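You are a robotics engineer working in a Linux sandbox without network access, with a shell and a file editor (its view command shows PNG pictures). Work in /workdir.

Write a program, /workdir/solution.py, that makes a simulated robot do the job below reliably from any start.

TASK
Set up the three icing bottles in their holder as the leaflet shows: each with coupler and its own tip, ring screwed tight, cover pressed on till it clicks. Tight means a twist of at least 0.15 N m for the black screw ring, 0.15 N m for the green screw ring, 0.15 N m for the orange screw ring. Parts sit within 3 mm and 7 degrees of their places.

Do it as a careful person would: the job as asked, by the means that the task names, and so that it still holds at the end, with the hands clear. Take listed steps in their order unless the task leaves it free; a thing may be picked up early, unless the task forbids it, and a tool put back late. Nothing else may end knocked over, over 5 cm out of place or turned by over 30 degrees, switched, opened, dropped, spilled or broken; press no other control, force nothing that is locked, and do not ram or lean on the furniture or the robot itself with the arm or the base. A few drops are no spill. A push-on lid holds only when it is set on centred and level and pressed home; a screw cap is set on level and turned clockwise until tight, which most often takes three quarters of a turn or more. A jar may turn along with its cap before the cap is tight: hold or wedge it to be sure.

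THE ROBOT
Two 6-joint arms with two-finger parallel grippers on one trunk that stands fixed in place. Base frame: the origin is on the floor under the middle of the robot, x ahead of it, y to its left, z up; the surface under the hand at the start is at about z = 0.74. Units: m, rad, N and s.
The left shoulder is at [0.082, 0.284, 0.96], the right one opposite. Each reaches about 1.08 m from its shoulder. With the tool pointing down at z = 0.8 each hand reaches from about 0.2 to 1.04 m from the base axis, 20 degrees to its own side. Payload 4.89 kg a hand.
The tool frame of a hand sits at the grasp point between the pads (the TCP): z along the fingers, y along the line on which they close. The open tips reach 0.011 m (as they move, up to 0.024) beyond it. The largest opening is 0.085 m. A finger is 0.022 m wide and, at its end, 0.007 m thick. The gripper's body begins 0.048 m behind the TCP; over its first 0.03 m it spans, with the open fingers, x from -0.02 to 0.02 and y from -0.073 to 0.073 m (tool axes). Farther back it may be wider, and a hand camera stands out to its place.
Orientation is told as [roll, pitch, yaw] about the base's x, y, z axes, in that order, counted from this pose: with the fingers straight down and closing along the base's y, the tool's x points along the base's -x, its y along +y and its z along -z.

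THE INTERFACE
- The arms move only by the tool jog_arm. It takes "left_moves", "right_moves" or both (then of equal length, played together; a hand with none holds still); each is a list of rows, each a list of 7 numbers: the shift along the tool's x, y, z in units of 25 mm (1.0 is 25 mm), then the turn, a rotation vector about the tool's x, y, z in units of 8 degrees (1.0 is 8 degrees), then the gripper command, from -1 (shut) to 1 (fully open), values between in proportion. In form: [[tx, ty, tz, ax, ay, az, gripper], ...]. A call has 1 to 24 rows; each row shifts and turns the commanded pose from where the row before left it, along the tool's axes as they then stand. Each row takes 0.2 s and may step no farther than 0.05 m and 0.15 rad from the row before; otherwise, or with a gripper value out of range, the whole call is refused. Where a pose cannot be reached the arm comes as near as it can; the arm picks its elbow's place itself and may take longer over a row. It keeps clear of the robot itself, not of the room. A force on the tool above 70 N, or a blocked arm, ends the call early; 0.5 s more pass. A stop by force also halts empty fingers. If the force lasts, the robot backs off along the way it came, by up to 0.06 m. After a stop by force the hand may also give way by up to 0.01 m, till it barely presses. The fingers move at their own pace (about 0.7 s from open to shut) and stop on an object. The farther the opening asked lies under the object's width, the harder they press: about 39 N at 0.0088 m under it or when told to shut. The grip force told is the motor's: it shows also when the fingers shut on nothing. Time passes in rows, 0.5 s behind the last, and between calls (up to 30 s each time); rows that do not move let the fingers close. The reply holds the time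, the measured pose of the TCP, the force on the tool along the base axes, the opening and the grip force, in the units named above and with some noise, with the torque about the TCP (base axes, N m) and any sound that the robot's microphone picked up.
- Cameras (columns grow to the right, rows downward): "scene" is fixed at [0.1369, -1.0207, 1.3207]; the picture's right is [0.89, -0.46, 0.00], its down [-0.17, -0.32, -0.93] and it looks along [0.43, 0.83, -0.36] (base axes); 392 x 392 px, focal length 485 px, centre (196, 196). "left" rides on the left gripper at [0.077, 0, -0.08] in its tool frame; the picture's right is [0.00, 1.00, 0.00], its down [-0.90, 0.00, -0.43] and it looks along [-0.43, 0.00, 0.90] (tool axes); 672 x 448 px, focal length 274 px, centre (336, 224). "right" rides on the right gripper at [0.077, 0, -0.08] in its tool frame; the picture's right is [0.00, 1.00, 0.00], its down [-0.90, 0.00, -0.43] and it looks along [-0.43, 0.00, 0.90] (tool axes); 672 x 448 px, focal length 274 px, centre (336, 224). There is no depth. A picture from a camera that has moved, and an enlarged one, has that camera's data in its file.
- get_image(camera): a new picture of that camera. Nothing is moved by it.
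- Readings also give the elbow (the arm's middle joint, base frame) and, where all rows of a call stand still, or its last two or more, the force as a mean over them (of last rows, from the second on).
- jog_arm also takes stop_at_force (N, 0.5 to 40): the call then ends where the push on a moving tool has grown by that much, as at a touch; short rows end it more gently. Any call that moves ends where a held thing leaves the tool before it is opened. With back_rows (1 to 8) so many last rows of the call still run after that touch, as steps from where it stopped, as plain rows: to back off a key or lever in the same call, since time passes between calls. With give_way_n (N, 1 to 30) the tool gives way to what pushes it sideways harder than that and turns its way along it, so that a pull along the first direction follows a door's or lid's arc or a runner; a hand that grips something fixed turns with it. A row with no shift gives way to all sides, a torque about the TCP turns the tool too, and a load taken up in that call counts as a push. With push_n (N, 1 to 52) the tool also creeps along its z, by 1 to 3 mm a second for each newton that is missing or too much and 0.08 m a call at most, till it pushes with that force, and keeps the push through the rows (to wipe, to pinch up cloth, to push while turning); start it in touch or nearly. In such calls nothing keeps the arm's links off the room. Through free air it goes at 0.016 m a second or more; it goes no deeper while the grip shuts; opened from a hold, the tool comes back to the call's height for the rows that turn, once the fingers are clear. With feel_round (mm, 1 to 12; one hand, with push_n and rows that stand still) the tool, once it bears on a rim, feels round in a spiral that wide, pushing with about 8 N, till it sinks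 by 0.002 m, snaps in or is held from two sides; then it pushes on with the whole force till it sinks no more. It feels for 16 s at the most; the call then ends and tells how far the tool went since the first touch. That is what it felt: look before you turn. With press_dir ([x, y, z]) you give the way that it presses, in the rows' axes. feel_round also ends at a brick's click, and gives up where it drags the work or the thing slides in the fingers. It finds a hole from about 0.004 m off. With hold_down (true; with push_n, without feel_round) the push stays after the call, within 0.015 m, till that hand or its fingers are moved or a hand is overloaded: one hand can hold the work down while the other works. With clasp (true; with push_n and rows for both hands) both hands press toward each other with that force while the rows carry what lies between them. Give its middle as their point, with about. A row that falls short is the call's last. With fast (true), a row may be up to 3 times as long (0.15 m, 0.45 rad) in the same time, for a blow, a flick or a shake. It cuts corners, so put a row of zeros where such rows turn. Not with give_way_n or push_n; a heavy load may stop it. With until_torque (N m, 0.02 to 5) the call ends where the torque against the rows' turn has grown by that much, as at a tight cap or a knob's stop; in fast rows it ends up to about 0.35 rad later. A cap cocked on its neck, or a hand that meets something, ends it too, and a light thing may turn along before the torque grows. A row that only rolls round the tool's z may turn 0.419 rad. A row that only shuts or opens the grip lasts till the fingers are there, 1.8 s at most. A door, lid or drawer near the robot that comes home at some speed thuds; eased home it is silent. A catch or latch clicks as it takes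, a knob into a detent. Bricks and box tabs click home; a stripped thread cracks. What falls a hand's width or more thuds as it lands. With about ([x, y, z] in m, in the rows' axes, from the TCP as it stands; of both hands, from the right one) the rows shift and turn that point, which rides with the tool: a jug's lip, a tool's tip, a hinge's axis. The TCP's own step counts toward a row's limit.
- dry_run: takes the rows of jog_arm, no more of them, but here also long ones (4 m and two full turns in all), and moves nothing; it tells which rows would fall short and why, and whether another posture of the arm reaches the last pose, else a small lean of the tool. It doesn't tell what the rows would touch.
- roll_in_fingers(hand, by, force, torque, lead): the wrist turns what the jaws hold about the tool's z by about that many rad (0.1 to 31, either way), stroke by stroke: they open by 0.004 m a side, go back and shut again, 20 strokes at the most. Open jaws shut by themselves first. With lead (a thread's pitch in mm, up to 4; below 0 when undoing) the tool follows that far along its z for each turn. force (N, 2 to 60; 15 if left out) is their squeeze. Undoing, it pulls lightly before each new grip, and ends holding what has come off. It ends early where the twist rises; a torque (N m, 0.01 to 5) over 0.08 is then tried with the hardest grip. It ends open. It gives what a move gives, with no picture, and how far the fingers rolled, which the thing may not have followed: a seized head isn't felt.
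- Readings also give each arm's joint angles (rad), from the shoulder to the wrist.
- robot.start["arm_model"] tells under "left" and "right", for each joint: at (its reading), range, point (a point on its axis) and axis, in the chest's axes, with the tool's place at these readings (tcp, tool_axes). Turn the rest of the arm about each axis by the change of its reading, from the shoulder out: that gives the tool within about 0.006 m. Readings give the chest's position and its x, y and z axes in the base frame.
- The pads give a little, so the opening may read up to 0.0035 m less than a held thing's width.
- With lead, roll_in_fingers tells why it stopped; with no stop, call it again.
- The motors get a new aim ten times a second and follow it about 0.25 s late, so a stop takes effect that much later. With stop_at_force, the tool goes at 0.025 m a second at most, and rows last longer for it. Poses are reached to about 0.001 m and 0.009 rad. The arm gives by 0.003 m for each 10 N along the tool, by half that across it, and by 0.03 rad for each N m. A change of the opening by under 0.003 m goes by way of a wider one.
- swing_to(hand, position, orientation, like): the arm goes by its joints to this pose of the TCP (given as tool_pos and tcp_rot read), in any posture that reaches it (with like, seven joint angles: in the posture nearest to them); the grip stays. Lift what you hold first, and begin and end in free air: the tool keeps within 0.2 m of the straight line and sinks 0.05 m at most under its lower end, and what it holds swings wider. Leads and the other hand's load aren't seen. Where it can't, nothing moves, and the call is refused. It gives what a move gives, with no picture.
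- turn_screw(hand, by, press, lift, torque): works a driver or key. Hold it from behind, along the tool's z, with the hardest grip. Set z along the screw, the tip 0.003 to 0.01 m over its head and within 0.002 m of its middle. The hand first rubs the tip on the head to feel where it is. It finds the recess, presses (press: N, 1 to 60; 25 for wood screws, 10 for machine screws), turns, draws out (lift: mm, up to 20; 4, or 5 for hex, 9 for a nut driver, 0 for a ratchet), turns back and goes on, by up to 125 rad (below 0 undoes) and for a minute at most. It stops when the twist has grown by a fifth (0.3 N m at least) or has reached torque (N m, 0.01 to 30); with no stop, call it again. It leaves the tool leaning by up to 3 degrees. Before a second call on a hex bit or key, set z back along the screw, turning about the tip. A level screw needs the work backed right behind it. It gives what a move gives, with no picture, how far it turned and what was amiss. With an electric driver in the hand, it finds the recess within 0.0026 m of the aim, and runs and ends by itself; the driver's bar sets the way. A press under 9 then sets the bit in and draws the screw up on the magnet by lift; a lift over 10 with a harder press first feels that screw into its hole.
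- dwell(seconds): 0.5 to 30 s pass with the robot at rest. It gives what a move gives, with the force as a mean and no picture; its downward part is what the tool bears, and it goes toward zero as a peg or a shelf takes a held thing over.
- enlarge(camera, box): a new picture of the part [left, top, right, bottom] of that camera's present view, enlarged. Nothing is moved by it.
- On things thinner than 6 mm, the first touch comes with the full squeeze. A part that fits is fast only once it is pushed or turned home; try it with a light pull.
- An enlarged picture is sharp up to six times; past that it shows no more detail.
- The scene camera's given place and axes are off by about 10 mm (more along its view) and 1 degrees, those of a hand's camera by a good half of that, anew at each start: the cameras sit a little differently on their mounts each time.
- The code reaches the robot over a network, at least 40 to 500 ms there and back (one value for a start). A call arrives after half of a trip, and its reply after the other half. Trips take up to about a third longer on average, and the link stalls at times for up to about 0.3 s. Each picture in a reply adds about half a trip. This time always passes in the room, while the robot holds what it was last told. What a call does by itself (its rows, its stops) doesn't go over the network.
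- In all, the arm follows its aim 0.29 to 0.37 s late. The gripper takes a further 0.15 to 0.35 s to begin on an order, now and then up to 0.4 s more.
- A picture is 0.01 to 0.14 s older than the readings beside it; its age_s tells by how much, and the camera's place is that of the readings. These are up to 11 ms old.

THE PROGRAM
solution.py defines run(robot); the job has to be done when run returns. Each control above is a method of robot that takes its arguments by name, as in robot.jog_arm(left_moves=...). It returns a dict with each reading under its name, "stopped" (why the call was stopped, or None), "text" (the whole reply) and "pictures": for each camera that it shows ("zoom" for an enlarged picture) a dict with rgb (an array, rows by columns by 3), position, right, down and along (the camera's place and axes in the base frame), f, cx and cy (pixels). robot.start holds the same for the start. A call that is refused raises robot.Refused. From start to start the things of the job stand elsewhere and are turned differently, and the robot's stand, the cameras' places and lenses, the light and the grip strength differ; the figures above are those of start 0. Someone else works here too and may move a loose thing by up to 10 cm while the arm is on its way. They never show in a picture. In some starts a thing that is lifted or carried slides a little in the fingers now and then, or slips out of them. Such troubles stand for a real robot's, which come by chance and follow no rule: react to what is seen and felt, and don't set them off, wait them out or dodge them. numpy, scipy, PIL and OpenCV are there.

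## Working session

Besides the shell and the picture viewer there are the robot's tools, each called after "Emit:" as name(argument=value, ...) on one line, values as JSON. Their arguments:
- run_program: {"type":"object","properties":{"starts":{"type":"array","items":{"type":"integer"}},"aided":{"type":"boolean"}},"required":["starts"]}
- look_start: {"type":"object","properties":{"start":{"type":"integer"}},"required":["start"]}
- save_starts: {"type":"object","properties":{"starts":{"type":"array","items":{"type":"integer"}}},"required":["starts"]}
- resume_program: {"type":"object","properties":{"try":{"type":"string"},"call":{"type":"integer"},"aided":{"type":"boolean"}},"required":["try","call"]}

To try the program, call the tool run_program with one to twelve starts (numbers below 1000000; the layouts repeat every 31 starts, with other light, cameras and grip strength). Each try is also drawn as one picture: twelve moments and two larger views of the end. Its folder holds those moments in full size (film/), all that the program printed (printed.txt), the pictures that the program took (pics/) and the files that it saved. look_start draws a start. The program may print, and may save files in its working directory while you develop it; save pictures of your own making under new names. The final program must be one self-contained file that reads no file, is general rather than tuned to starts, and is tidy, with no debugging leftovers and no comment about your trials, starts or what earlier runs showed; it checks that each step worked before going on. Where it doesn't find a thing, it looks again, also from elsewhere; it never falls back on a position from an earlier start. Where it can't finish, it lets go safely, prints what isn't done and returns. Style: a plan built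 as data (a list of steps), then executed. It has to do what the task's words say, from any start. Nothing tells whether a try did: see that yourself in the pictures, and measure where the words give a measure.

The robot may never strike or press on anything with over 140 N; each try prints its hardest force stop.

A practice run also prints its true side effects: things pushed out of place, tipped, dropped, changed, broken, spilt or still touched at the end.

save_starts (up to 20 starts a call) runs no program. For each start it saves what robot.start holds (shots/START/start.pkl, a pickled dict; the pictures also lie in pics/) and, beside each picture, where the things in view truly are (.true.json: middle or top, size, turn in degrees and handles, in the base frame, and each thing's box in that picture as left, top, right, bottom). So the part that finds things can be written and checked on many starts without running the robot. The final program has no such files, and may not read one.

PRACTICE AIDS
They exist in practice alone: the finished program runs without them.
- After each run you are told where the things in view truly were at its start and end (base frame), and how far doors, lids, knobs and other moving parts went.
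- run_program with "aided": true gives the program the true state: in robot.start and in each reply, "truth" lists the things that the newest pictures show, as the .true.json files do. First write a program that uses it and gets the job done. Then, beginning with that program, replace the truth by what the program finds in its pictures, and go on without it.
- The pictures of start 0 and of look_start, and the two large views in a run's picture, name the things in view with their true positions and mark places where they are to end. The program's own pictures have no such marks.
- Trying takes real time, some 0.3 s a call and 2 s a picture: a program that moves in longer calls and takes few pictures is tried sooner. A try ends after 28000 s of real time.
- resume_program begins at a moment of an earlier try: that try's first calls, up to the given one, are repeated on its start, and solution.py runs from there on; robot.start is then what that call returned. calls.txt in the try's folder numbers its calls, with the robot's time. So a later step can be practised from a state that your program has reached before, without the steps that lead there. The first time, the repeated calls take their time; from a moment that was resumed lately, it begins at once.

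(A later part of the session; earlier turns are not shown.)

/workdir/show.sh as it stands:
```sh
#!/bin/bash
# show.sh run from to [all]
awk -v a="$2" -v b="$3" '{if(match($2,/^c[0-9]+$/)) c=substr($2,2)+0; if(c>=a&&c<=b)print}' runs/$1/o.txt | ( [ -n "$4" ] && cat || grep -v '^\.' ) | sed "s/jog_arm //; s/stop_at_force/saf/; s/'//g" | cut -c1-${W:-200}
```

Emit:
run_program(starts=[100,101,102,103,104,105,106,107,108,109])

```text
start 100: the program ran to its end; ended at 1354 s after 672 calls; force stops 0; side effects: none; picture: runs/022_start100/film.png
truly, at the start (base frame, m): bottle holder middle [0.663, 0.04, 0.768], turned 61.0 degrees; black icing bottle middle [0.528, 0.307, 0.798], turned 126.0 degrees; tip coupler middle [0.834, 0.065, 0.763], turned 32.0 degrees; silver round tip middle [0.829, -0.091, 0.769], turned 120.0 degrees; green icing bottle middle [0.565, 0.387, 0.798], turned 63.0 degrees; tip coupler middle [0.65, 0.336, 0.763], turned 135.0 degrees; gold grass tip middle [0.496, -0.04, 0.753], turned -10.0 degrees; orange icing bottle middle [0.933, 0.363, 0.762], turned 107.0 degrees; tip coupler middle [0.87, 0.232, 0.751], turned 156.0 degrees; pink star tip middle [0.557, -0.186, 0.769], turned -52.0 degrees; black screw ring middle [0.73, -0.27, 0.763], turned 171.0 degrees; black tip cover middle [0.493, -0.189, 0.757], turned -180.0 degrees; green screw ring middle [0.794, -0.227, 0.763], turned 111.0 degrees; green tip cover middle [0.865, -0.241, 0.757], turned -13.0 degrees; orange screw ring middle [0.841, -0.355, 0.763], turned -111.0 degrees; orange tip cover middle [0.697, -0.186, 0.769], turned 153.0 degrees
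truly, at the end (base frame, m): bottle holder middle [0.663, 0.04, 0.768], turned 61.0 degrees; black icing bottle middle [0.622, -0.034, 0.806], turned 62.0 degrees; tip coupler middle [0.704, 0.113, 0.855], turned 33.0 degrees; silver round tip middle [0.622, -0.034, 0.871], turned 112.0 degrees; green icing bottle middle [0.663, 0.04, 0.806], turned 61.0 degrees; tip coupler middle [0.622, -0.034, 0.855], turned 137.0 degrees; orange icing bottle middle [0.704, 0.113, 0.806], turned -28.0 degrees; tip coupler middle [0.662, 0.04, 0.855], turned 162.0 degrees; black screw ring middle [0.622, -0.034, 0.853], turned 153.0 degrees; black tip cover middle [0.622, -0.034, 0.875], turned -176.0 degrees; green screw ring middle [0.663, 0.04, 0.853], turned 97.0 degrees; green tip cover middle [0.663, 0.04, 0.875], turned -15.0 degrees; orange screw ring middle [0.704, 0.113, 0.853], turned 177.0 degrees; orange tip cover middle [0.704, 0.113, 0.875], turned 156.0 degrees

start 101: the program ran to its end; ended at 1279 s after 634 calls; force stops 0; side effects: ic coupler orange on the floor; picture: runs/022_start101/film.png
truly, at the start (base frame, m): bottle holder middle [0.68, 0.108, 0.768], turned -90.0 degrees; black icing bottle middle [0.692, 0.478, 0.798], turned 88.0 degrees; tip coupler middle [0.5, 0.459, 0.751], turned -10.0 degrees; silver round tip middle [0.869, 0.083, 0.757], turned -144.0 degrees; green icing bottle middle [0.777, 0.376, 0.798], turned 156.0 degrees; tip coupler middle [0.62, 0.512, 0.753], turned -175.0 degrees; gold grass tip middle [0.661, -0.144, 0.765], turned 157.0 degrees; orange icing bottle middle [0.53, 0.37, 0.798], turned -2.0 degrees; tip coupler middle [0.827, 0.264, 0.763], turned -147.0 degrees; pink star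 tip middle [0.661, -0.306, 0.747], turned -10.0 degrees; black screw ring middle [0.795, 0.076, 0.763], turned 9.0 degrees; black tip cover middle [0.801, -0.273, 0.769], turned -32.0 degrees; green screw ring middle [0.505, 0.145, 0.759], turned 27.0 degrees; green tip cover middle [0.837, -0.031, 0.769], turned -79.0 degrees; orange screw ring middle [0.6, 0.034, 0.763], turned -164.0 degrees; orange tip cover middle [0.592, -0.179, 0.769], turned -25.0 degrees
truly, at the end (base frame, m): bottle holder middle [0.68, 0.108, 0.768], turned -90.0 degrees; black icing bottle middle [0.681, 0.192, 0.806], turned 0.0 degrees; tip coupler middle [0.681, 0.192, 0.855], turned -12.0 degrees; silver round tip middle [0.869, 0.083, 0.757], turned -144.0 degrees; green icing bottle middle [0.681, 0.108, 0.806], turned -180.0 degrees; tip coupler middle [0.68, 0.108, 0.855], turned 102.0 degrees; gold grass tip middle [0.661, -0.144, 0.765], turned 157.0 degrees; orange icing bottle middle [0.68, 0.024, 0.806], turned 0.0 degrees; tip coupler middle [0.386, 0.094, 0.01], turned -98.0 degrees; pink star tip middle [0.661, -0.306, 0.747], turned -10.0 degrees; black screw ring middle [0.795, 0.076, 0.763], turned 9.0 degrees; black tip cover middle [0.801, -0.273, 0.769], turned -32.0 degrees; green screw ring middle [0.505, 0.145, 0.759], turned 27.0 degrees; green tip cover middle [0.837, -0.031, 0.769], turned -79.0 degrees; orange screw ring middle [0.6, 0.034, 0.763], turned -164.0 degrees; orange tip cover middle [0.592, -0.179, 0.769], turned -25.0 degrees

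start 102: the program ran to its end; ended at 1469 s after 717 calls; force stops 0; side effects: none; picture: runs/022_start102/film.png
truly, at the start (base frame, m): bottle holder middle [0.736, -0.075, 0.768], turned -178.0 degrees; black icing bottle middle [0.841, 0.191, 0.798], turned -21.0 degrees; tip coupler middle [0.704, 0.255, 0.763], turned 57.0 degrees; silver round tip middle [0.635, -0.248, 0.769], turned -109.0 degrees; green icing bottle middle [0.589, 0.133, 0.798], turned -111.0 degrees; tip coupler middle [0.496, 0.243, 0.751], turned 171.0 degrees; gold grass tip middle [0.544, -0.045, 0.765], turned -75.0 degrees; orange icing bottle middle [0.691, 0.194, 0.798], turned -158.0 degrees; tip coupler middle [0.641, 0.252, 0.763], turned 80.0 degrees; pink star tip middle [0.86, 0.028, 0.757], turned 125.0 degrees; black screw ring middle [0.704, -0.416, 0.751], turned 98.0 degrees; black tip cover middle [0.91, -0.321, 0.757], turned -48.0 degrees; green screw ring middle [0.5, -0.278, 0.757], turned -54.0 degrees; green tip cover middle [0.773, -0.368, 0.769], turned 76.0 degrees; orange screw ring middle [0.544, -0.123, 0.763], turned -144.0 degrees; orange tip cover middle [0.694, -0.293, 0.769], turned -127.0 degrees
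truly, at the end (base frame, m): bottle holder middle [0.736, -0.075, 0.768], turned -178.0 degrees; black icing bottle middle [0.82, -0.073, 0.806], turned 2.0 degrees; tip coupler middle [0.82, -0.072, 0.855], turned 55.0 degrees; silver round tip middle [0.82, -0.073, 0.871], turned -122.0 degrees; green icing bottle middle [0.736, -0.075, 0.806], turned -88.0 degrees; tip coupler middle [0.737, -0.075, 0.855], turned 168.0 degrees; gold grass tip middle [0.736, -0.075, 0.867], turned -67.0 degrees; orange icing bottle middle [0.652, -0.077, 0.806], turned -176.0 degrees; tip coupler middle [0.652, -0.078, 0.855], turned 80.0 degrees; pink star tip middle [0.652, -0.077, 0.871], turned 127.0 degrees; black screw ring middle [0.82, -0.073, 0.853], turned 5.0 degrees; black tip cover middle [0.82, -0.073, 0.875], turned -147.0 degrees; green screw ring middle [0.736, -0.075, 0.853], turned -61.0 degrees; green tip cover middle [0.736, -0.075, 0.875], turned 75.0 degrees; orange screw ring middle [0.652, -0.077, 0.853], turned -161.0 degrees; orange tip cover middle [0.652, -0.077, 0.875], turned -129.0 degrees

start 103: the program ran to its end; ended at 1609 s after 823 calls; force stops 0; side effects: none; picture: runs/022_start103/film.png
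truly, at the start (base frame, m): bottle holder middle [0.691, 0.083, 0.768], turned 98.0 degrees; black icing bottle middle [0.589, 0.107, 0.798], turned 100.0 degrees; tip coupler middle [0.865, 0.233, 0.763], turned 160.0 degrees; silver round tip middle [0.816, -0.476, 0.769], turned -5.0 degrees; green icing bottle middle [0.871, -0.039, 0.798], turned 139.0 degrees; tip coupler middle [0.666, 0.274, 0.763], turned -49.0 degrees; gold grass tip middle [0.609, -0.137, 0.765], turned -92.0 degrees; orange icing bottle middle [0.715, 0.364, 0.762], turned -162.0 degrees; tip coupler middle [0.794, -0.062, 0.763], turned 81.0 degrees; pink star tip middle [0.592, -0.047, 0.769], turned -16.0 degrees; black screw ring middle [0.832, -0.196, 0.763], turned 161.0 degrees; black tip cover middle [0.693, -0.424, 0.769], turned -16.0 degrees; green screw ring middle [0.907, -0.277, 0.758], turned 49.0 degrees; green tip cover middle [0.594, -0.21, 0.769], turned -85.0 degrees; orange screw ring middle [0.578, -0.363, 0.763], turned -151.0 degrees; orange tip cover middle [0.979, -0.36, 0.753], turned -76.0 degrees
truly, at the end (base frame, m): bottle holder middle [0.691, 0.083, 0.768], turned 98.0 degrees; black icing bottle middle [0.701, 0.0, 0.806], turned 8.0 degrees; tip coupler middle [0.691, 0.083, 0.855], turned 161.0 degrees; green icing bottle middle [0.691, 0.084, 0.806], turned -172.0 degrees; tip coupler middle [0.679, 0.166, 0.855], turned -46.0 degrees; orange icing bottle middle [0.68, 0.166, 0.806], turned -173.0 degrees; tip coupler middle [0.701, 0.001, 0.855], turned 84.0 degrees; pink star tip middle [0.68, 0.166, 0.871], turned -19.0 degrees; black screw ring middle [0.701, 0.0, 0.853], turned 152.0 degrees; black tip cover middle [0.701, 0.0, 0.875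], turned -13.0 degrees; green screw ring middle [0.691, 0.084, 0.853], turned 64.0 degrees; green tip cover middle [0.691, 0.084, 0.875], turned -84.0 degrees; orange screw ring middle [0.68, 0.166, 0.853], turned -88.0 degrees; orange tip cover middle [0.68, 0.166, 0.875], turned 170.0 degrees

start 104: the program ran to its end; ended at 1392 s after 669 calls; force stops 0; side effects: none; picture: runs/022_start104/film.png
truly, at the start (base frame, m): bottle holder middle [0.681, -0.081, 0.768], turned -90.0 degrees; black icing bottle middle [0.59, 0.114, 0.798], turned -164.0 degrees; tip coupler middle [0.819, -0.078, 0.763], turned -54.0 degrees; silver round tip middle [0.715, -0.279, 0.769], turned 43.0 degrees; green icing bottle middle [0.835, 0.192, 0.798], turned -93.0 degrees; tip coupler middle [0.52, 0.195, 0.763], turned 146.0 degrees; gold grass tip middle [0.826, -0.324, 0.765], turned -49.0 degrees; orange icing bottle middle [0.567, -0.031, 0.798], turned 66.0 degrees; tip coupler middle [0.792, 0.095, 0.763], turned 82.0 degrees; pink star tip middle [0.86, -0.03, 0.757], turned -15.0 degrees; black screw ring middle [0.501, -0.321, 0.758], turned -1.0 degrees; black tip cover middle [0.834, -0.227, 0.769], turned 44.0 degrees; green screw ring middle [0.505, -0.247, 0.759], turned -94.0 degrees; green tip cover middle [0.666, -0.351, 0.769], turned 21.0 degrees; orange screw ring middle [0.612, -0.427, 0.763], turned 17.0 degrees; orange tip cover middle [0.552, -0.163, 0.769], turned 175.0 degrees
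truly, at the end (base frame, m): bottle holder middle [0.681, -0.081, 0.768], turned -90.0 degrees; black icing bottle middle [0.68, 0.003, 0.806], turned -178.0 degrees; tip coupler middle [0.68, 0.003, 0.855], turned -52.0 degrees; silver round tip middle [0.68, 0.003, 0.871], turned 52.0 degrees; green icing bottle middle [0.681, -0.081, 0.806], turned -90.0 degrees; tip coupler middle [0.682, -0.165, 0.855], turned -157.0 degrees; gold grass tip middle [0.681, -0.081, 0.867], turned -52.0 degrees; orange icing bottle middle [0.682, -0.164, 0.806], turned 92.0 degrees; tip coupler middle [0.681, -0.081, 0.855], turned 80.0 degrees; pink star tip middle [0.681, -0.164, 0.871], turned -26.0 degrees; black screw ring middle [0.68, 0.003, 0.853], turned 5.0 degrees; black tip cover middle [0.68, 0.003, 0.875], turned 117.0 degrees; green screw ring middle [0.681, -0.081, 0.853], turned -111.0 degrees; green tip cover middle [0.681, -0.081, 0.875], turned 26.0 degrees; orange screw ring middle [0.682, -0.164, 0.853], turned 5.0 degrees; orange tip cover middle [0.682, -0.164, 0.875], turned 173.0 degrees

start 105: the program ran to its end; ended at 1532 s after 765 calls; force stops 0; side effects: none; picture: runs/022_start105/film.png
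truly, at the start (base frame, m): bottle holder middle [0.651, -0.036, 0.768], turned 9.0 degrees; black icing bottle middle [0.877, 0.191, 0.762], turned -107.0 degrees; tip coupler middle [0.44, -0.001, 0.751], turned 165.0 degrees; silver round tip middle [0.454, -0.139, 0.757], turned 0.0 degrees; green icing bottle middle [0.505, 0.183, 0.798], turned -65.0 degrees; tip coupler middle [0.583, 0.196, 0.763], turned 102.0 degrees; gold grass tip middle [0.818, -0.254, 0.748], turned 95.0 degrees; orange icing bottle middle [0.66, 0.09, 0.798], turned -124.0 degrees; tip coupler middle [0.751, 0.198, 0.763], turned 127.0 degrees; pink star tip middle [0.451, -0.228, 0.757], turned 7.0 degrees; black screw ring middle [0.533, 0.077, 0.763], turned 43.0 degrees; black tip cover middle [0.479, -0.316, 0.769], turned 107.0 degrees; green screw ring middle [0.586, -0.347, 0.758], turned 82.0 degrees; green tip cover middle [0.672, -0.421, 0.754], turned 155.0 degrees; orange screw ring middle [0.762, -0.203, 0.763], turned -11.0 degrees; orange tip cover middle [0.526, -0.184, 0.769], turned 77.0 degrees
truly, at the end (base frame, m): bottle holder middle [0.651, -0.036, 0.768], turned 9.0 degrees; black icing bottle middle [0.568, -0.049, 0.806], turned -171.0 degrees; green icing bottle middle [0.651, -0.036, 0.806], turned -80.0 degrees; gold grass tip middle [0.651, -0.036, 0.867], turned -160.0 degrees; orange icing bottle middle [0.734, -0.023, 0.806], turned -81.0 degrees; pink star tip middle [0.734, -0.023, 0.871], turned 9.0 degrees; black screw ring middle [0.568, -0.049, 0.853], turned 28.0 degrees; black tip cover middle [0.568, -0.049, 0.875], turned 120.0 degrees; green screw ring middle [0.651, -0.036, 0.853], turned 147.0 degrees; green tip cover middle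 [0.651, -0.036, 0.875], turned 49.0 degrees; orange screw ring middle [0.734, -0.023, 0.853], turned -26.0 degrees; orange tip cover middle [0.734, -0.023, 0.875], turned 81.0 degrees

start 106: the program ran to its end; ended at 1447 s after 694 calls; force stops 0; side effects: none; picture: runs/022_start106/film.png
truly, at the start (base frame, m): bottle holder middle [0.71, 0.067, 0.768], turned -117.0 degrees; black icing bottle middle [0.54, 0.361, 0.798], turned -98.0 degrees; tip coupler middle [0.66, 0.285, 0.763], turned -173.0 degrees; silver round tip middle [0.536, -0.32, 0.769], turned -156.0 degrees; green icing bottle middle [0.553, 0.118, 0.798], turned -86.0 degrees; tip coupler middle [0.752, 0.38, 0.763], turned -93.0 degrees; gold grass tip middle [0.739, -0.113, 0.765], turned -45.0 degrees; orange icing bottle middle [0.794, 0.441, 0.798], turned 52.0 degrees; tip coupler middle [0.575, 0.043, 0.763], turned -92.0 degrees; pink star tip middle [0.871, 0.108, 0.757], turned 69.0 degrees; black screw ring middle [0.554, -0.154, 0.763], turned 123.0 degrees; black tip cover middle [0.599, -0.408, 0.754], turned -42.0 degrees; green screw ring middle [0.857, -0.229, 0.758], turned -30.0 degrees; green tip cover middle [0.79, -0.203, 0.769], turned -123.0 degrees; orange screw ring middle [0.829, -0.111, 0.763], turned 180.0 degrees; orange tip cover middle [0.731, -0.311, 0.769], turned -127.0 degrees
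truly, at the end (base frame, m): bottle holder middle [0.71, 0.067, 0.768], turned -117.0 degrees; black icing bottle middle [0.749, 0.142, 0.806], turned -117.0 degrees; silver round tip middle [0.749, 0.141, 0.871], turned -156.0 degrees; green icing bottle middle [0.71, 0.067, 0.806], turned -117.0 degrees; gold grass tip middle [0.71, 0.067, 0.867], turned -45.0 degrees; orange icing bottle middle [0.671, -0.008, 0.806], turned 62.0 degrees; pink star tip middle [0.671, -0.008, 0.871], turned 70.0 degrees; black screw ring middle [0.749, 0.142, 0.853], turned 111.0 degrees; black tip cover middle [0.749, 0.142, 0.875], turned 132.0 degrees; green screw ring middle [0.71, 0.067, 0.853], turned -74.0 degrees; green tip cover middle [0.71, 0.067, 0.875], turned -126.0 degrees; orange screw ring middle [0.671, -0.008, 0.853], turned 160.0 degrees; orange tip cover middle [0.671, -0.008, 0.875], turned -41.0 degrees

start 107: the program ran to its end; ended at 1484 s after 723 calls; force stops 0; side effects: none; picture: runs/022_start107/film.png
truly, at the start (base frame, m): bottle holder middle [0.609, -0.032, 0.768], turned 105.0 degrees; black icing bottle middle [0.74, 0.408, 0.762], turned 90.0 degrees; tip coupler middle [0.909, 0.24, 0.753], turned 30.0 degrees; silver round tip middle [0.887, -0.001, 0.769], turned -44.0 degrees; green icing bottle middle [0.652, 0.217, 0.798], turned -21.0 degrees; tip coupler middle [0.551, 0.269, 0.753], turned 156.0 degrees; gold grass tip middle [0.76, -0.04, 0.765], turned 106.0 degrees; orange icing bottle middle [0.758, 0.059, 0.798], turned -55.0 degrees; tip coupler middle [0.594, 0.161, 0.763], turned -112.0 degrees; pink star tip middle [0.757, -0.453, 0.757], turned -176.0 degrees; black screw ring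 middle [0.775, -0.327, 0.763], turned -16.0 degrees; black tip cover middle [0.567, -0.222, 0.769], turned 170.0 degrees; green screw ring middle [0.856, -0.16, 0.763], turned 175.0 degrees; green tip cover middle [0.843, -0.427, 0.769], turned -147.0 degrees; orange screw ring middle [0.731, -0.142, 0.763], turned -35.0 degrees; orange tip cover middle [0.66, -0.239, 0.769], turned -109.0 degrees
truly, at the end (base frame, m): bottle holder middle [0.609, -0.032, 0.768], turned 105.0 degrees; black icing bottle middle [0.631, -0.113, 0.806], turned -76.0 degrees; tip coupler middle [0.587, 0.049, 0.855], turned -110.0 degrees; silver round tip middle [0.63, -0.113, 0.871], turned -58.0 degrees; green icing bottle middle [0.609, -0.032, 0.806], turned 16.0 degrees; tip coupler middle [0.609, -0.032, 0.855], turned 145.0 degrees; gold grass tip middle [0.609, -0.032, 0.867], turned 116.0 degrees; orange icing bottle middle [0.587, 0.049, 0.806], turned -75.0 degrees; tip coupler middle [0.63, -0.113, 0.855], turned -110.0 degrees; pink star tip middle [0.587, 0.049, 0.871], turned 103.0 degrees; black screw ring middle [0.631, -0.113, 0.853], turned -37.0 degrees; black tip cover middle [0.631, -0.113, 0.875], turned -135.0 degrees; green screw ring middle [0.609, -0.032, 0.853], turned 162.0 degrees; green tip cover middle [0.609, -0.032, 0.875], turned -152.0 degrees; orange screw ring middle [0.587, 0.049, 0.853], turned -75.0 degrees; orange tip cover middle [0.587, 0.049, 0.875], turned -109.0 degrees

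start 108: the program ran to its end; ended at 1461 s after 687 calls; force stops 0; side effects: none; picture: runs/022_start108/film.png
truly, at the start (base frame, m): bottle holder middle [0.633, 0.024, 0.768], turned -84.0 degrees; black icing bottle middle [0.691, 0.224, 0.798], turned -11.0 degrees; tip coupler middle [0.845, 0.205, 0.763], turned -128.0 degrees; silver round tip middle [0.906, 0.073, 0.769], turned -168.0 degrees; green icing bottle middle [0.685, 0.493, 0.762], turned 141.0 degrees; tip coupler middle [0.81, 0.143, 0.763], turned -87.0 degrees; gold grass tip middle [0.854, -0.398, 0.748], turned 29.0 degrees; orange icing bottle middle [0.773, -0.004, 0.798], turned -162.0 degrees; tip coupler middle [0.857, -0.07, 0.763], turned -88.0 degrees; pink star tip middle [0.77, -0.101, 0.769], turned 119.0 degrees; black screw ring middle [0.628, -0.347, 0.763], turned 149.0 degrees; black tip cover middle [0.914, -0.209, 0.769], turned 142.0 degrees; green screw ring middle [0.818, 0.063, 0.763], turned 96.0 degrees; green tip cover middle [0.804, -0.405, 0.757], turned 112.0 degrees; orange screw ring middle [0.813, -0.227, 0.763], turned -13.0 degrees; orange tip cover middle [0.665, -0.227, 0.769], turned 26.0 degrees
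truly, at the end (base frame, m): bottle holder middle [0.633, 0.024, 0.768], turned -84.0 degrees; black icing bottle middle [0.624, 0.107, 0.806], turned 7.0 degrees; silver round tip middle [0.624, 0.107, 0.871], turned -171.0 degrees; green icing bottle middle [0.633, 0.024, 0.806], turned -83.0 degrees; gold grass tip middle [0.632, 0.024, 0.867], turned -55.0 degrees; orange icing bottle middle [0.642, -0.059, 0.806], turned -173.0 degrees; tip coupler middle [0.642, -0.059, 0.855], turned -84.0 degrees; pink star tip middle [0.642, -0.059, 0.871], turned 116.0 degrees; black screw ring middle [0.624, 0.107, 0.853], turned -148.0 degrees; black tip cover middle [0.624, 0.107, 0.875], turned 145.0 degrees; green screw ring middle [0.633, 0.024, 0.853], turned -79.0 degrees; green tip cover middle [0.633, 0.024, 0.875], turned 21.0 degrees; orange screw ring middle [0.642, -0.059, 0.853], turned -25.0 degrees; orange tip cover middle [0.642, -0.059, 0.875], turned 23.0 degrees

start 109: the program ran to its end; ended at 1503 s after 706 calls; force stops 0; side effects: none; picture: runs/022_start109/film.png
truly, at the start (base frame, m): bottle holder middle [0.695, 0.15, 0.768], turned -17.0 degrees; black icing bottle middle [0.595, 0.323, 0.798], turned -73.0 degrees; tip coupler middle [0.522, 0.556, 0.75], turned -83.0 degrees; silver round tip middle [0.474, -0.028, 0.769], turned 151.0 degrees; green icing bottle middle [0.765, 0.332, 0.798], turned 126.0 degrees; tip coupler middle [0.509, 0.274, 0.763], turned -9.0 degrees; gold grass tip middle [0.744, -0.082, 0.765], turned 81.0 degrees; orange icing bottle middle [0.524, 0.38, 0.798], turned 97.0 degrees; tip coupler middle [0.776, 0.445, 0.763], turned 13.0 degrees; pink star tip middle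 [0.53, -0.215, 0.769], turned -112.0 degrees; black screw ring middle [0.804, -0.13, 0.759], turned -76.0 degrees; black tip cover middle [0.687, -0.299, 0.757], turned 135.0 degrees; green screw ring middle [0.478, 0.16, 0.763], turned 119.0 degrees; green tip cover middle [0.786, -0.01, 0.769], turned 79.0 degrees; orange screw ring middle [0.617, -0.097, 0.763], turned 32.0 degrees; orange tip cover middle [0.722, 0.039, 0.769], turned 82.0 degrees
truly, at the end (base frame, m): bottle holder middle [0.695, 0.15, 0.768], turned -17.0 degrees; black icing bottle middle [0.614, 0.174, 0.806], turned -105.0 degrees; green icing bottle middle [0.695, 0.15, 0.806], turned 73.0 degrees; orange icing bottle middle [0.775, 0.125, 0.806], turned 73.0 degrees; pink star tip middle [0.775, 0.125, 0.871], turned -111.0 degrees; black screw ring middle [0.614, 0.174, 0.853], turned -103.0 degrees; black tip cover middle [0.614, 0.174, 0.875], turned 43.0 degrees; green screw ring middle [0.695, 0.15, 0.853], turned 34.0 degrees; green tip cover middle [0.695, 0.15, 0.875], turned 153.0 degrees; orange screw ring middle [0.775, 0.125, 0.853], turned 12.0 degrees; orange tip cover middle [0.775, 0.125, 0.875], turned 68.0 degrees
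```

```bash
cd /workdir; python odd.py 022 | head -150; grep -c "All three" runs/022*/o.txt
```

```text
== runs/022_start100 # c672 p197 1354s end real 1397
== runs/022_start101 # c634 p240 1279s end real 1161
! c94 p41 l {} [683.7 204.9 938.1] F[0.6 0.4 -0.3] w38.0  thud stopped in row 12 (left hand): the held thing left the tool
fit the black bottle: the arm was stopped on its way
! c309 p95 l {} [681.0 107.4 923.3] F[-0.1 -0.2 0.1] w19.3   stopped in row 2 (left hand): the held thing left the tool
! c310 p95 l {} [680.2 108.2 931.6] F[-0.4 -0.4 0.2] w20.3  thud, thud 
fit the coupler for the green bottle: the coupler for the green bottle has slipped
fit the coupler for the orange bottle: the coupler for the orange bottle is not to be seen
fit the coupler for the orange bottle: the coupler for the orange bottle is not to be seen
fit the coupler for the orange bottle: the coupler for the orange bottle is not to be seen
fit the coupler for the orange bottle: the coupler for the orange bottle is not to be seen
fit the coupler for the orange bottle: the coupler for the orange bottle is not to be seen
fit the coupler for the orange bottle: the coupler for the orange bottle is not to be seen
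Not done: fit the coupler for the orange bottle
== runs/022_start102 # c717 p212 1469s end real 1565
! c604 p182 l {stop_at_force: 4} [615.1 67.6 776.6] F[0.1 0.0 1.1] w30.0   stopped in row 3 (left hand): the force on the tool changed by as much as was asked
== runs/022_start103 # c823 p229 1609s end real 1653
! c93 p41 l {} [588.4 107.1 869.4] F[-0.6 -0.2 -0.2] w38.1   stopped in row 4 (left hand): the held thing left the tool
fit the black bottle: the black bottle did not come up
! c109 p46 l {} [579.7 94.1 868.9] F[0.5 0.3 0.0] w37.7   stopped in row 4 (left hand): the held thing left the tool
fit the black bottle: the black bottle did not come up
fit the orange bottle: the orange bottle has moved
== runs/022_start104 # c669 p192 1392s end real 1429
== runs/022_start105 # c765 p217 1532s end real 1580
== runs/022_start106 # c694 p214 1446s end real 1442
fit the coupler for the black bottle: the coupler for the black bottle has moved
== runs/022_start107 # c723 p212 1484s end real 1506
== runs/022_start108 # c687 p202 1461s end real 1459
== runs/022_start109 # c706 p200 1503s end real 1524
runs/022_start100/o.txt:1
runs/022_start101/o.txt:0
runs/022_start102/o.txt:1
runs/022_start103/o.txt:1
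runs/022_start104/o.txt:1
runs/022_start105/o.txt:1
runs/022_start106/o.txt:1
runs/022_start107/o.txt:1
runs/022_start108/o.txt:1
runs/022_start109/o.txt:1
```

```bash
cd /workdir && W=170 ./show.sh 022_start101 88 112 a; echo; W=170 ./show.sh 022_start101 296 345 a
```

```text
. c88 p40 199s l {} [691.9 480.0 868.3] F[-0.5 0.1 -0.1] M[0.02 -0.02 0.0] w60.4   
t c89 p41 199s still True 0.76 
. c90 p41 203s l {saf: 8} [691.1 476.5 817.9] F[-0.9 0.7 0.5] M[-0.03 0.01 -0.03] w60.4   
. c91 p41 204s swing_to l {} [691.6 477.5 818.0] F[0.4 0.2 -0.2] M[0.0 0.02 -0.01] w60.4    err[-0.2 -0.3 -0.1]
. c92 p41 206s l {} [691.6 477.4 818.1] F[0.7 -0.4 1.1] M[-0.03 0.01 -0.03] w44.0   
. c93 p41 208s l {} [690.6 477.1 867.9] F[-0.4 -0.8 -1.8] M[0.0 -0.03 0.0] w44.0   
! c94 p41 211s l {} [683.7 204.9 938.1] F[0.6 0.4 -0.3] M[-0.02 -0.01 0.01] w38.0  thud stopped in row 12 (left hand): the held thing left the tool; the commanded pose is
fit the black bottle: the arm was stopped on its way
. c95 p41 212s l {} [683.7 206.0 938.0] F[-0.9 -0.5 -0.3] M[-0.01 0.02 0.03] w53.6   
. c96 p41 214s l {} [683.7 205.8 987.5] F[-0.1 -0.1 -0.7] M[0.0 0.02 0.03] w54.0   
. c97 p41 217s l {} [680.7 257.7 907.2] F[-1.0 -1.2 -0.7] M[-0.04 -0.01 -0.01] w84.9   
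. c99 p42 219s l {} [678.9 151.8 907.7] F[0.8 0.1 -1.3] M[0.02 0.02 0.0] w84.9   
t c100 p43 219s track black bottle False 2 0.09 0.17 max0.35 [683.9 205.1 760.0] t0.0 d[0.0 0.0 0.0]  
. c101 p43 226s l {} [617.8 273.8 940.7] F[-0.8 -0.3 0.2] M[0.02 -0.02 -0.02] w84.9   
. c103 p44 229s l {} [759.7 276.6 940.0] F[0.3 0.8 -0.2] M[-0.06 -0.02 -0.02] w84.9   
. c105 p45 232s l {} [687.6 205.5 939.1] F[0.7 -0.3 -0.8] M[-0.01 0.0 0.0] w84.9   
. c107 p46 235s l {} [756.4 136.4 940.1] F[0.0 -0.2 -0.2] M[0.02 0.0 0.0] w84.9   
. c109 p47 238s l {} [621.0 134.4 939.6] F[0.0 -0.6 0.0] M[-0.03 -0.03 0.0] w84.9   
t c110 p48 238s find 5 2cpu [(black bottle, [688.2 369.1 752.0] t0.0)]
. c111 p48 243s l {} [682.6 423.4 900.7] F[0.6 1.0 0.3] M[0.01 0.01 0.0] w84.9   

. c297 p90 585s l {} [823.1 210.5 884.5] F[0.6 0.0 0.1] M[-0.01 0.01 0.0] w85.1   
t c298 p91 585s track coupler for t True 2 0.86 0.91 [826.7 264.1 752.0] t0.0 d[-0.4 0.1 -0.0]  
g c298 p91 585s grasp coupler for t left direct=True lean0 hold0 open43 [826.7 264.1 781.8]
. c299 p91 589s l {} [825.1 264.3 832.6] F[0.3 -0.2 0.8] M[0.01 0.0 0.0] w43.3   
t c300 p92 589s still True 0.90 
. c301 p92 593s l {saf: 8} [828.3 263.1 782.9] F[-0.3 0.0 -0.5] M[-0.03 -0.03 0.0] w43.3   
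. c302 p92 594s swing_to l {} [826.8 263.7 781.9] F[-0.2 0.2 0.6] M[0.02 0.04 -0.01] w43.3    err[0.1 -0.4 0.1]
. c303 p92 597s l {} [826.8 263.7 781.9] F[0.5 -0.5 0.6] M[0.01 0.02 -0.01] w26.5   
. c304 p92 598s l {} [826.3 263.7 832.1] F[0.1 -0.9 0.2] M[-0.01 0.0 0.03] w26.5   
. c305 p92 602s l {} [680.2 110.3 927.5] F[-0.1 0.6 -0.2] M[-0.04 0.0 -0.01] w26.5   
t c306 p93 602s holder True [0.86 0.31] [-0.15 -0.17 0.0] -0.07
t c307 p94 602s track green bottle True 1 0.81 [680.3 108.2 760.0] t0.0 d[0.2 0.0 -0.0] seat[0.8 0.3 -0.0] 
t c308 p95 602s held coupler for t 0.87 0.89 max0.89 d[-0.07 0.09 -0.0] ax[-0.0 -0.0 -57.3] 
! c309 p95 605s l {} [681.0 107.4 923.3] F[-0.1 -0.2 0.1] M[0.0 -0.03 0.0] w19.3   stopped in row 2 (left hand): the held thing left the tool; the commanded pose is now t
! c310 p95 607s l {} [680.2 108.2 931.6] F[-0.4 -0.4 0.2] M[-0.01 0.0 -0.01] w20.3  thud, thud 
t c311 p96 607s holder True [0.88 0.31] [0.17 0.19 0.0] 0.00
t c312 p97 607s track green bottle True 1 0.79 [680.4 108.4 760.0] t0.0 d[-0.1 -0.0 0.0] seat[0.7 0.3 -0.0] 
fit the coupler for the green bottle: the coupler for the green bottle has slipped
. c313 p97 609s l {} [680.2 108.2 931.6] F[-0.2 0.2 -0.2] M[-0.03 0.01 0.02] w36.5   
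. c314 p97 611s l {} [680.2 107.5 981.6] F[0.5 -0.4 -0.9] M[-0.04 0.04 -0.01] w36.5   
. c315 p97 614s l {} [652.3 162.9 884.6] F[-0.2 -0.9 -0.2] M[0.0 0.02 -0.03] w85.0   
. c317 p98 617s l {} [674.4 54.4 885.2] F[0.9 0.2 0.1] M[-0.02 0.01 -0.01] w85.0   
t c318 p99 617s track coupler for t False 2 0.00 0.00 max0.00 [680.2 108.3 760.0] t0.0 d[0.0 0.0 0.0]  
. c319 p99 622s l {} [616.3 178.4 941.2] F[0.1 0.4 0.7] M[0.0 0.0 0.02] w85.0   
. c321 p100 625s l {} [754.8 177.2 939.7] F[0.6 1.0 0.9] M[0.01 0.02 0.0] w85.0   
. c323 p101 628s l {} [682.4 106.9 939.1] F[-0.4 0.2 0.1] M[0.02 -0.03 0.03] w85.0   
. c325 p102 630s l {} [755.8 40.3 942.2] F[-0.4 -0.1 -0.4] M[-0.02 0.02 0.0] w85.0   
. c327 p103 634s l {} [614.8 38.9 940.7] F[1.7 -0.2 -0.1] M[-0.01 0.03 0.0] w85.0   
t c328 p104 634s find 5 2cpu [(orange ring, [599.8 34.1 752.0] t0.0), (coupler for t, None)]
. c329 p104 638s l {} [554.0 187.4 938.3] F[0.4 0.0 -0.9] M[0.01 0.01 0.0] w85.0   
. c331 p105 641s l {} [704.1 185.7 940.9] F[-0.4 -0.7 -0.3] M[-0.02 0.01 -0.02] w85.0   
. c333 p106 644s l {} [839.0 189.6 939.7] F[-0.3 0.4 0.3] M[-0.01 -0.02 0.01] w85.0   
. c335 p107 647s l {} [853.8 358.3 940.8] F[0.6 -0.3 0.8] M[-0.02 -0.02 -0.01] w85.0   
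. c337 p108 650s l {} [705.1 358.6 940.1] F[-0.6 0.3 0.1] M[-0.01 0.02 -0.02] w85.0   
. c339 p109 653s l {} [554.6 357.6 937.2] F[-0.6 -1.1 0.2] M[-0.02 0.0 -0.03] w85.0   
. c341 p110 656s l {} [552.9 527.8 942.2] F[-0.2 0.6 0.4] M[0.0 0.0 -0.01] w85.0   
. c343 p111 659s l {} [703.1 529.1 937.1] F[0.2 0.3 -0.2] M[0.0 -0.02 0.0] w85.0   
. c345 p112 662s l {} [855.3 528.7 941.6] F[0.6 -0.2 0.3] M[-0.02 0.0 0.0] w85.0   
```

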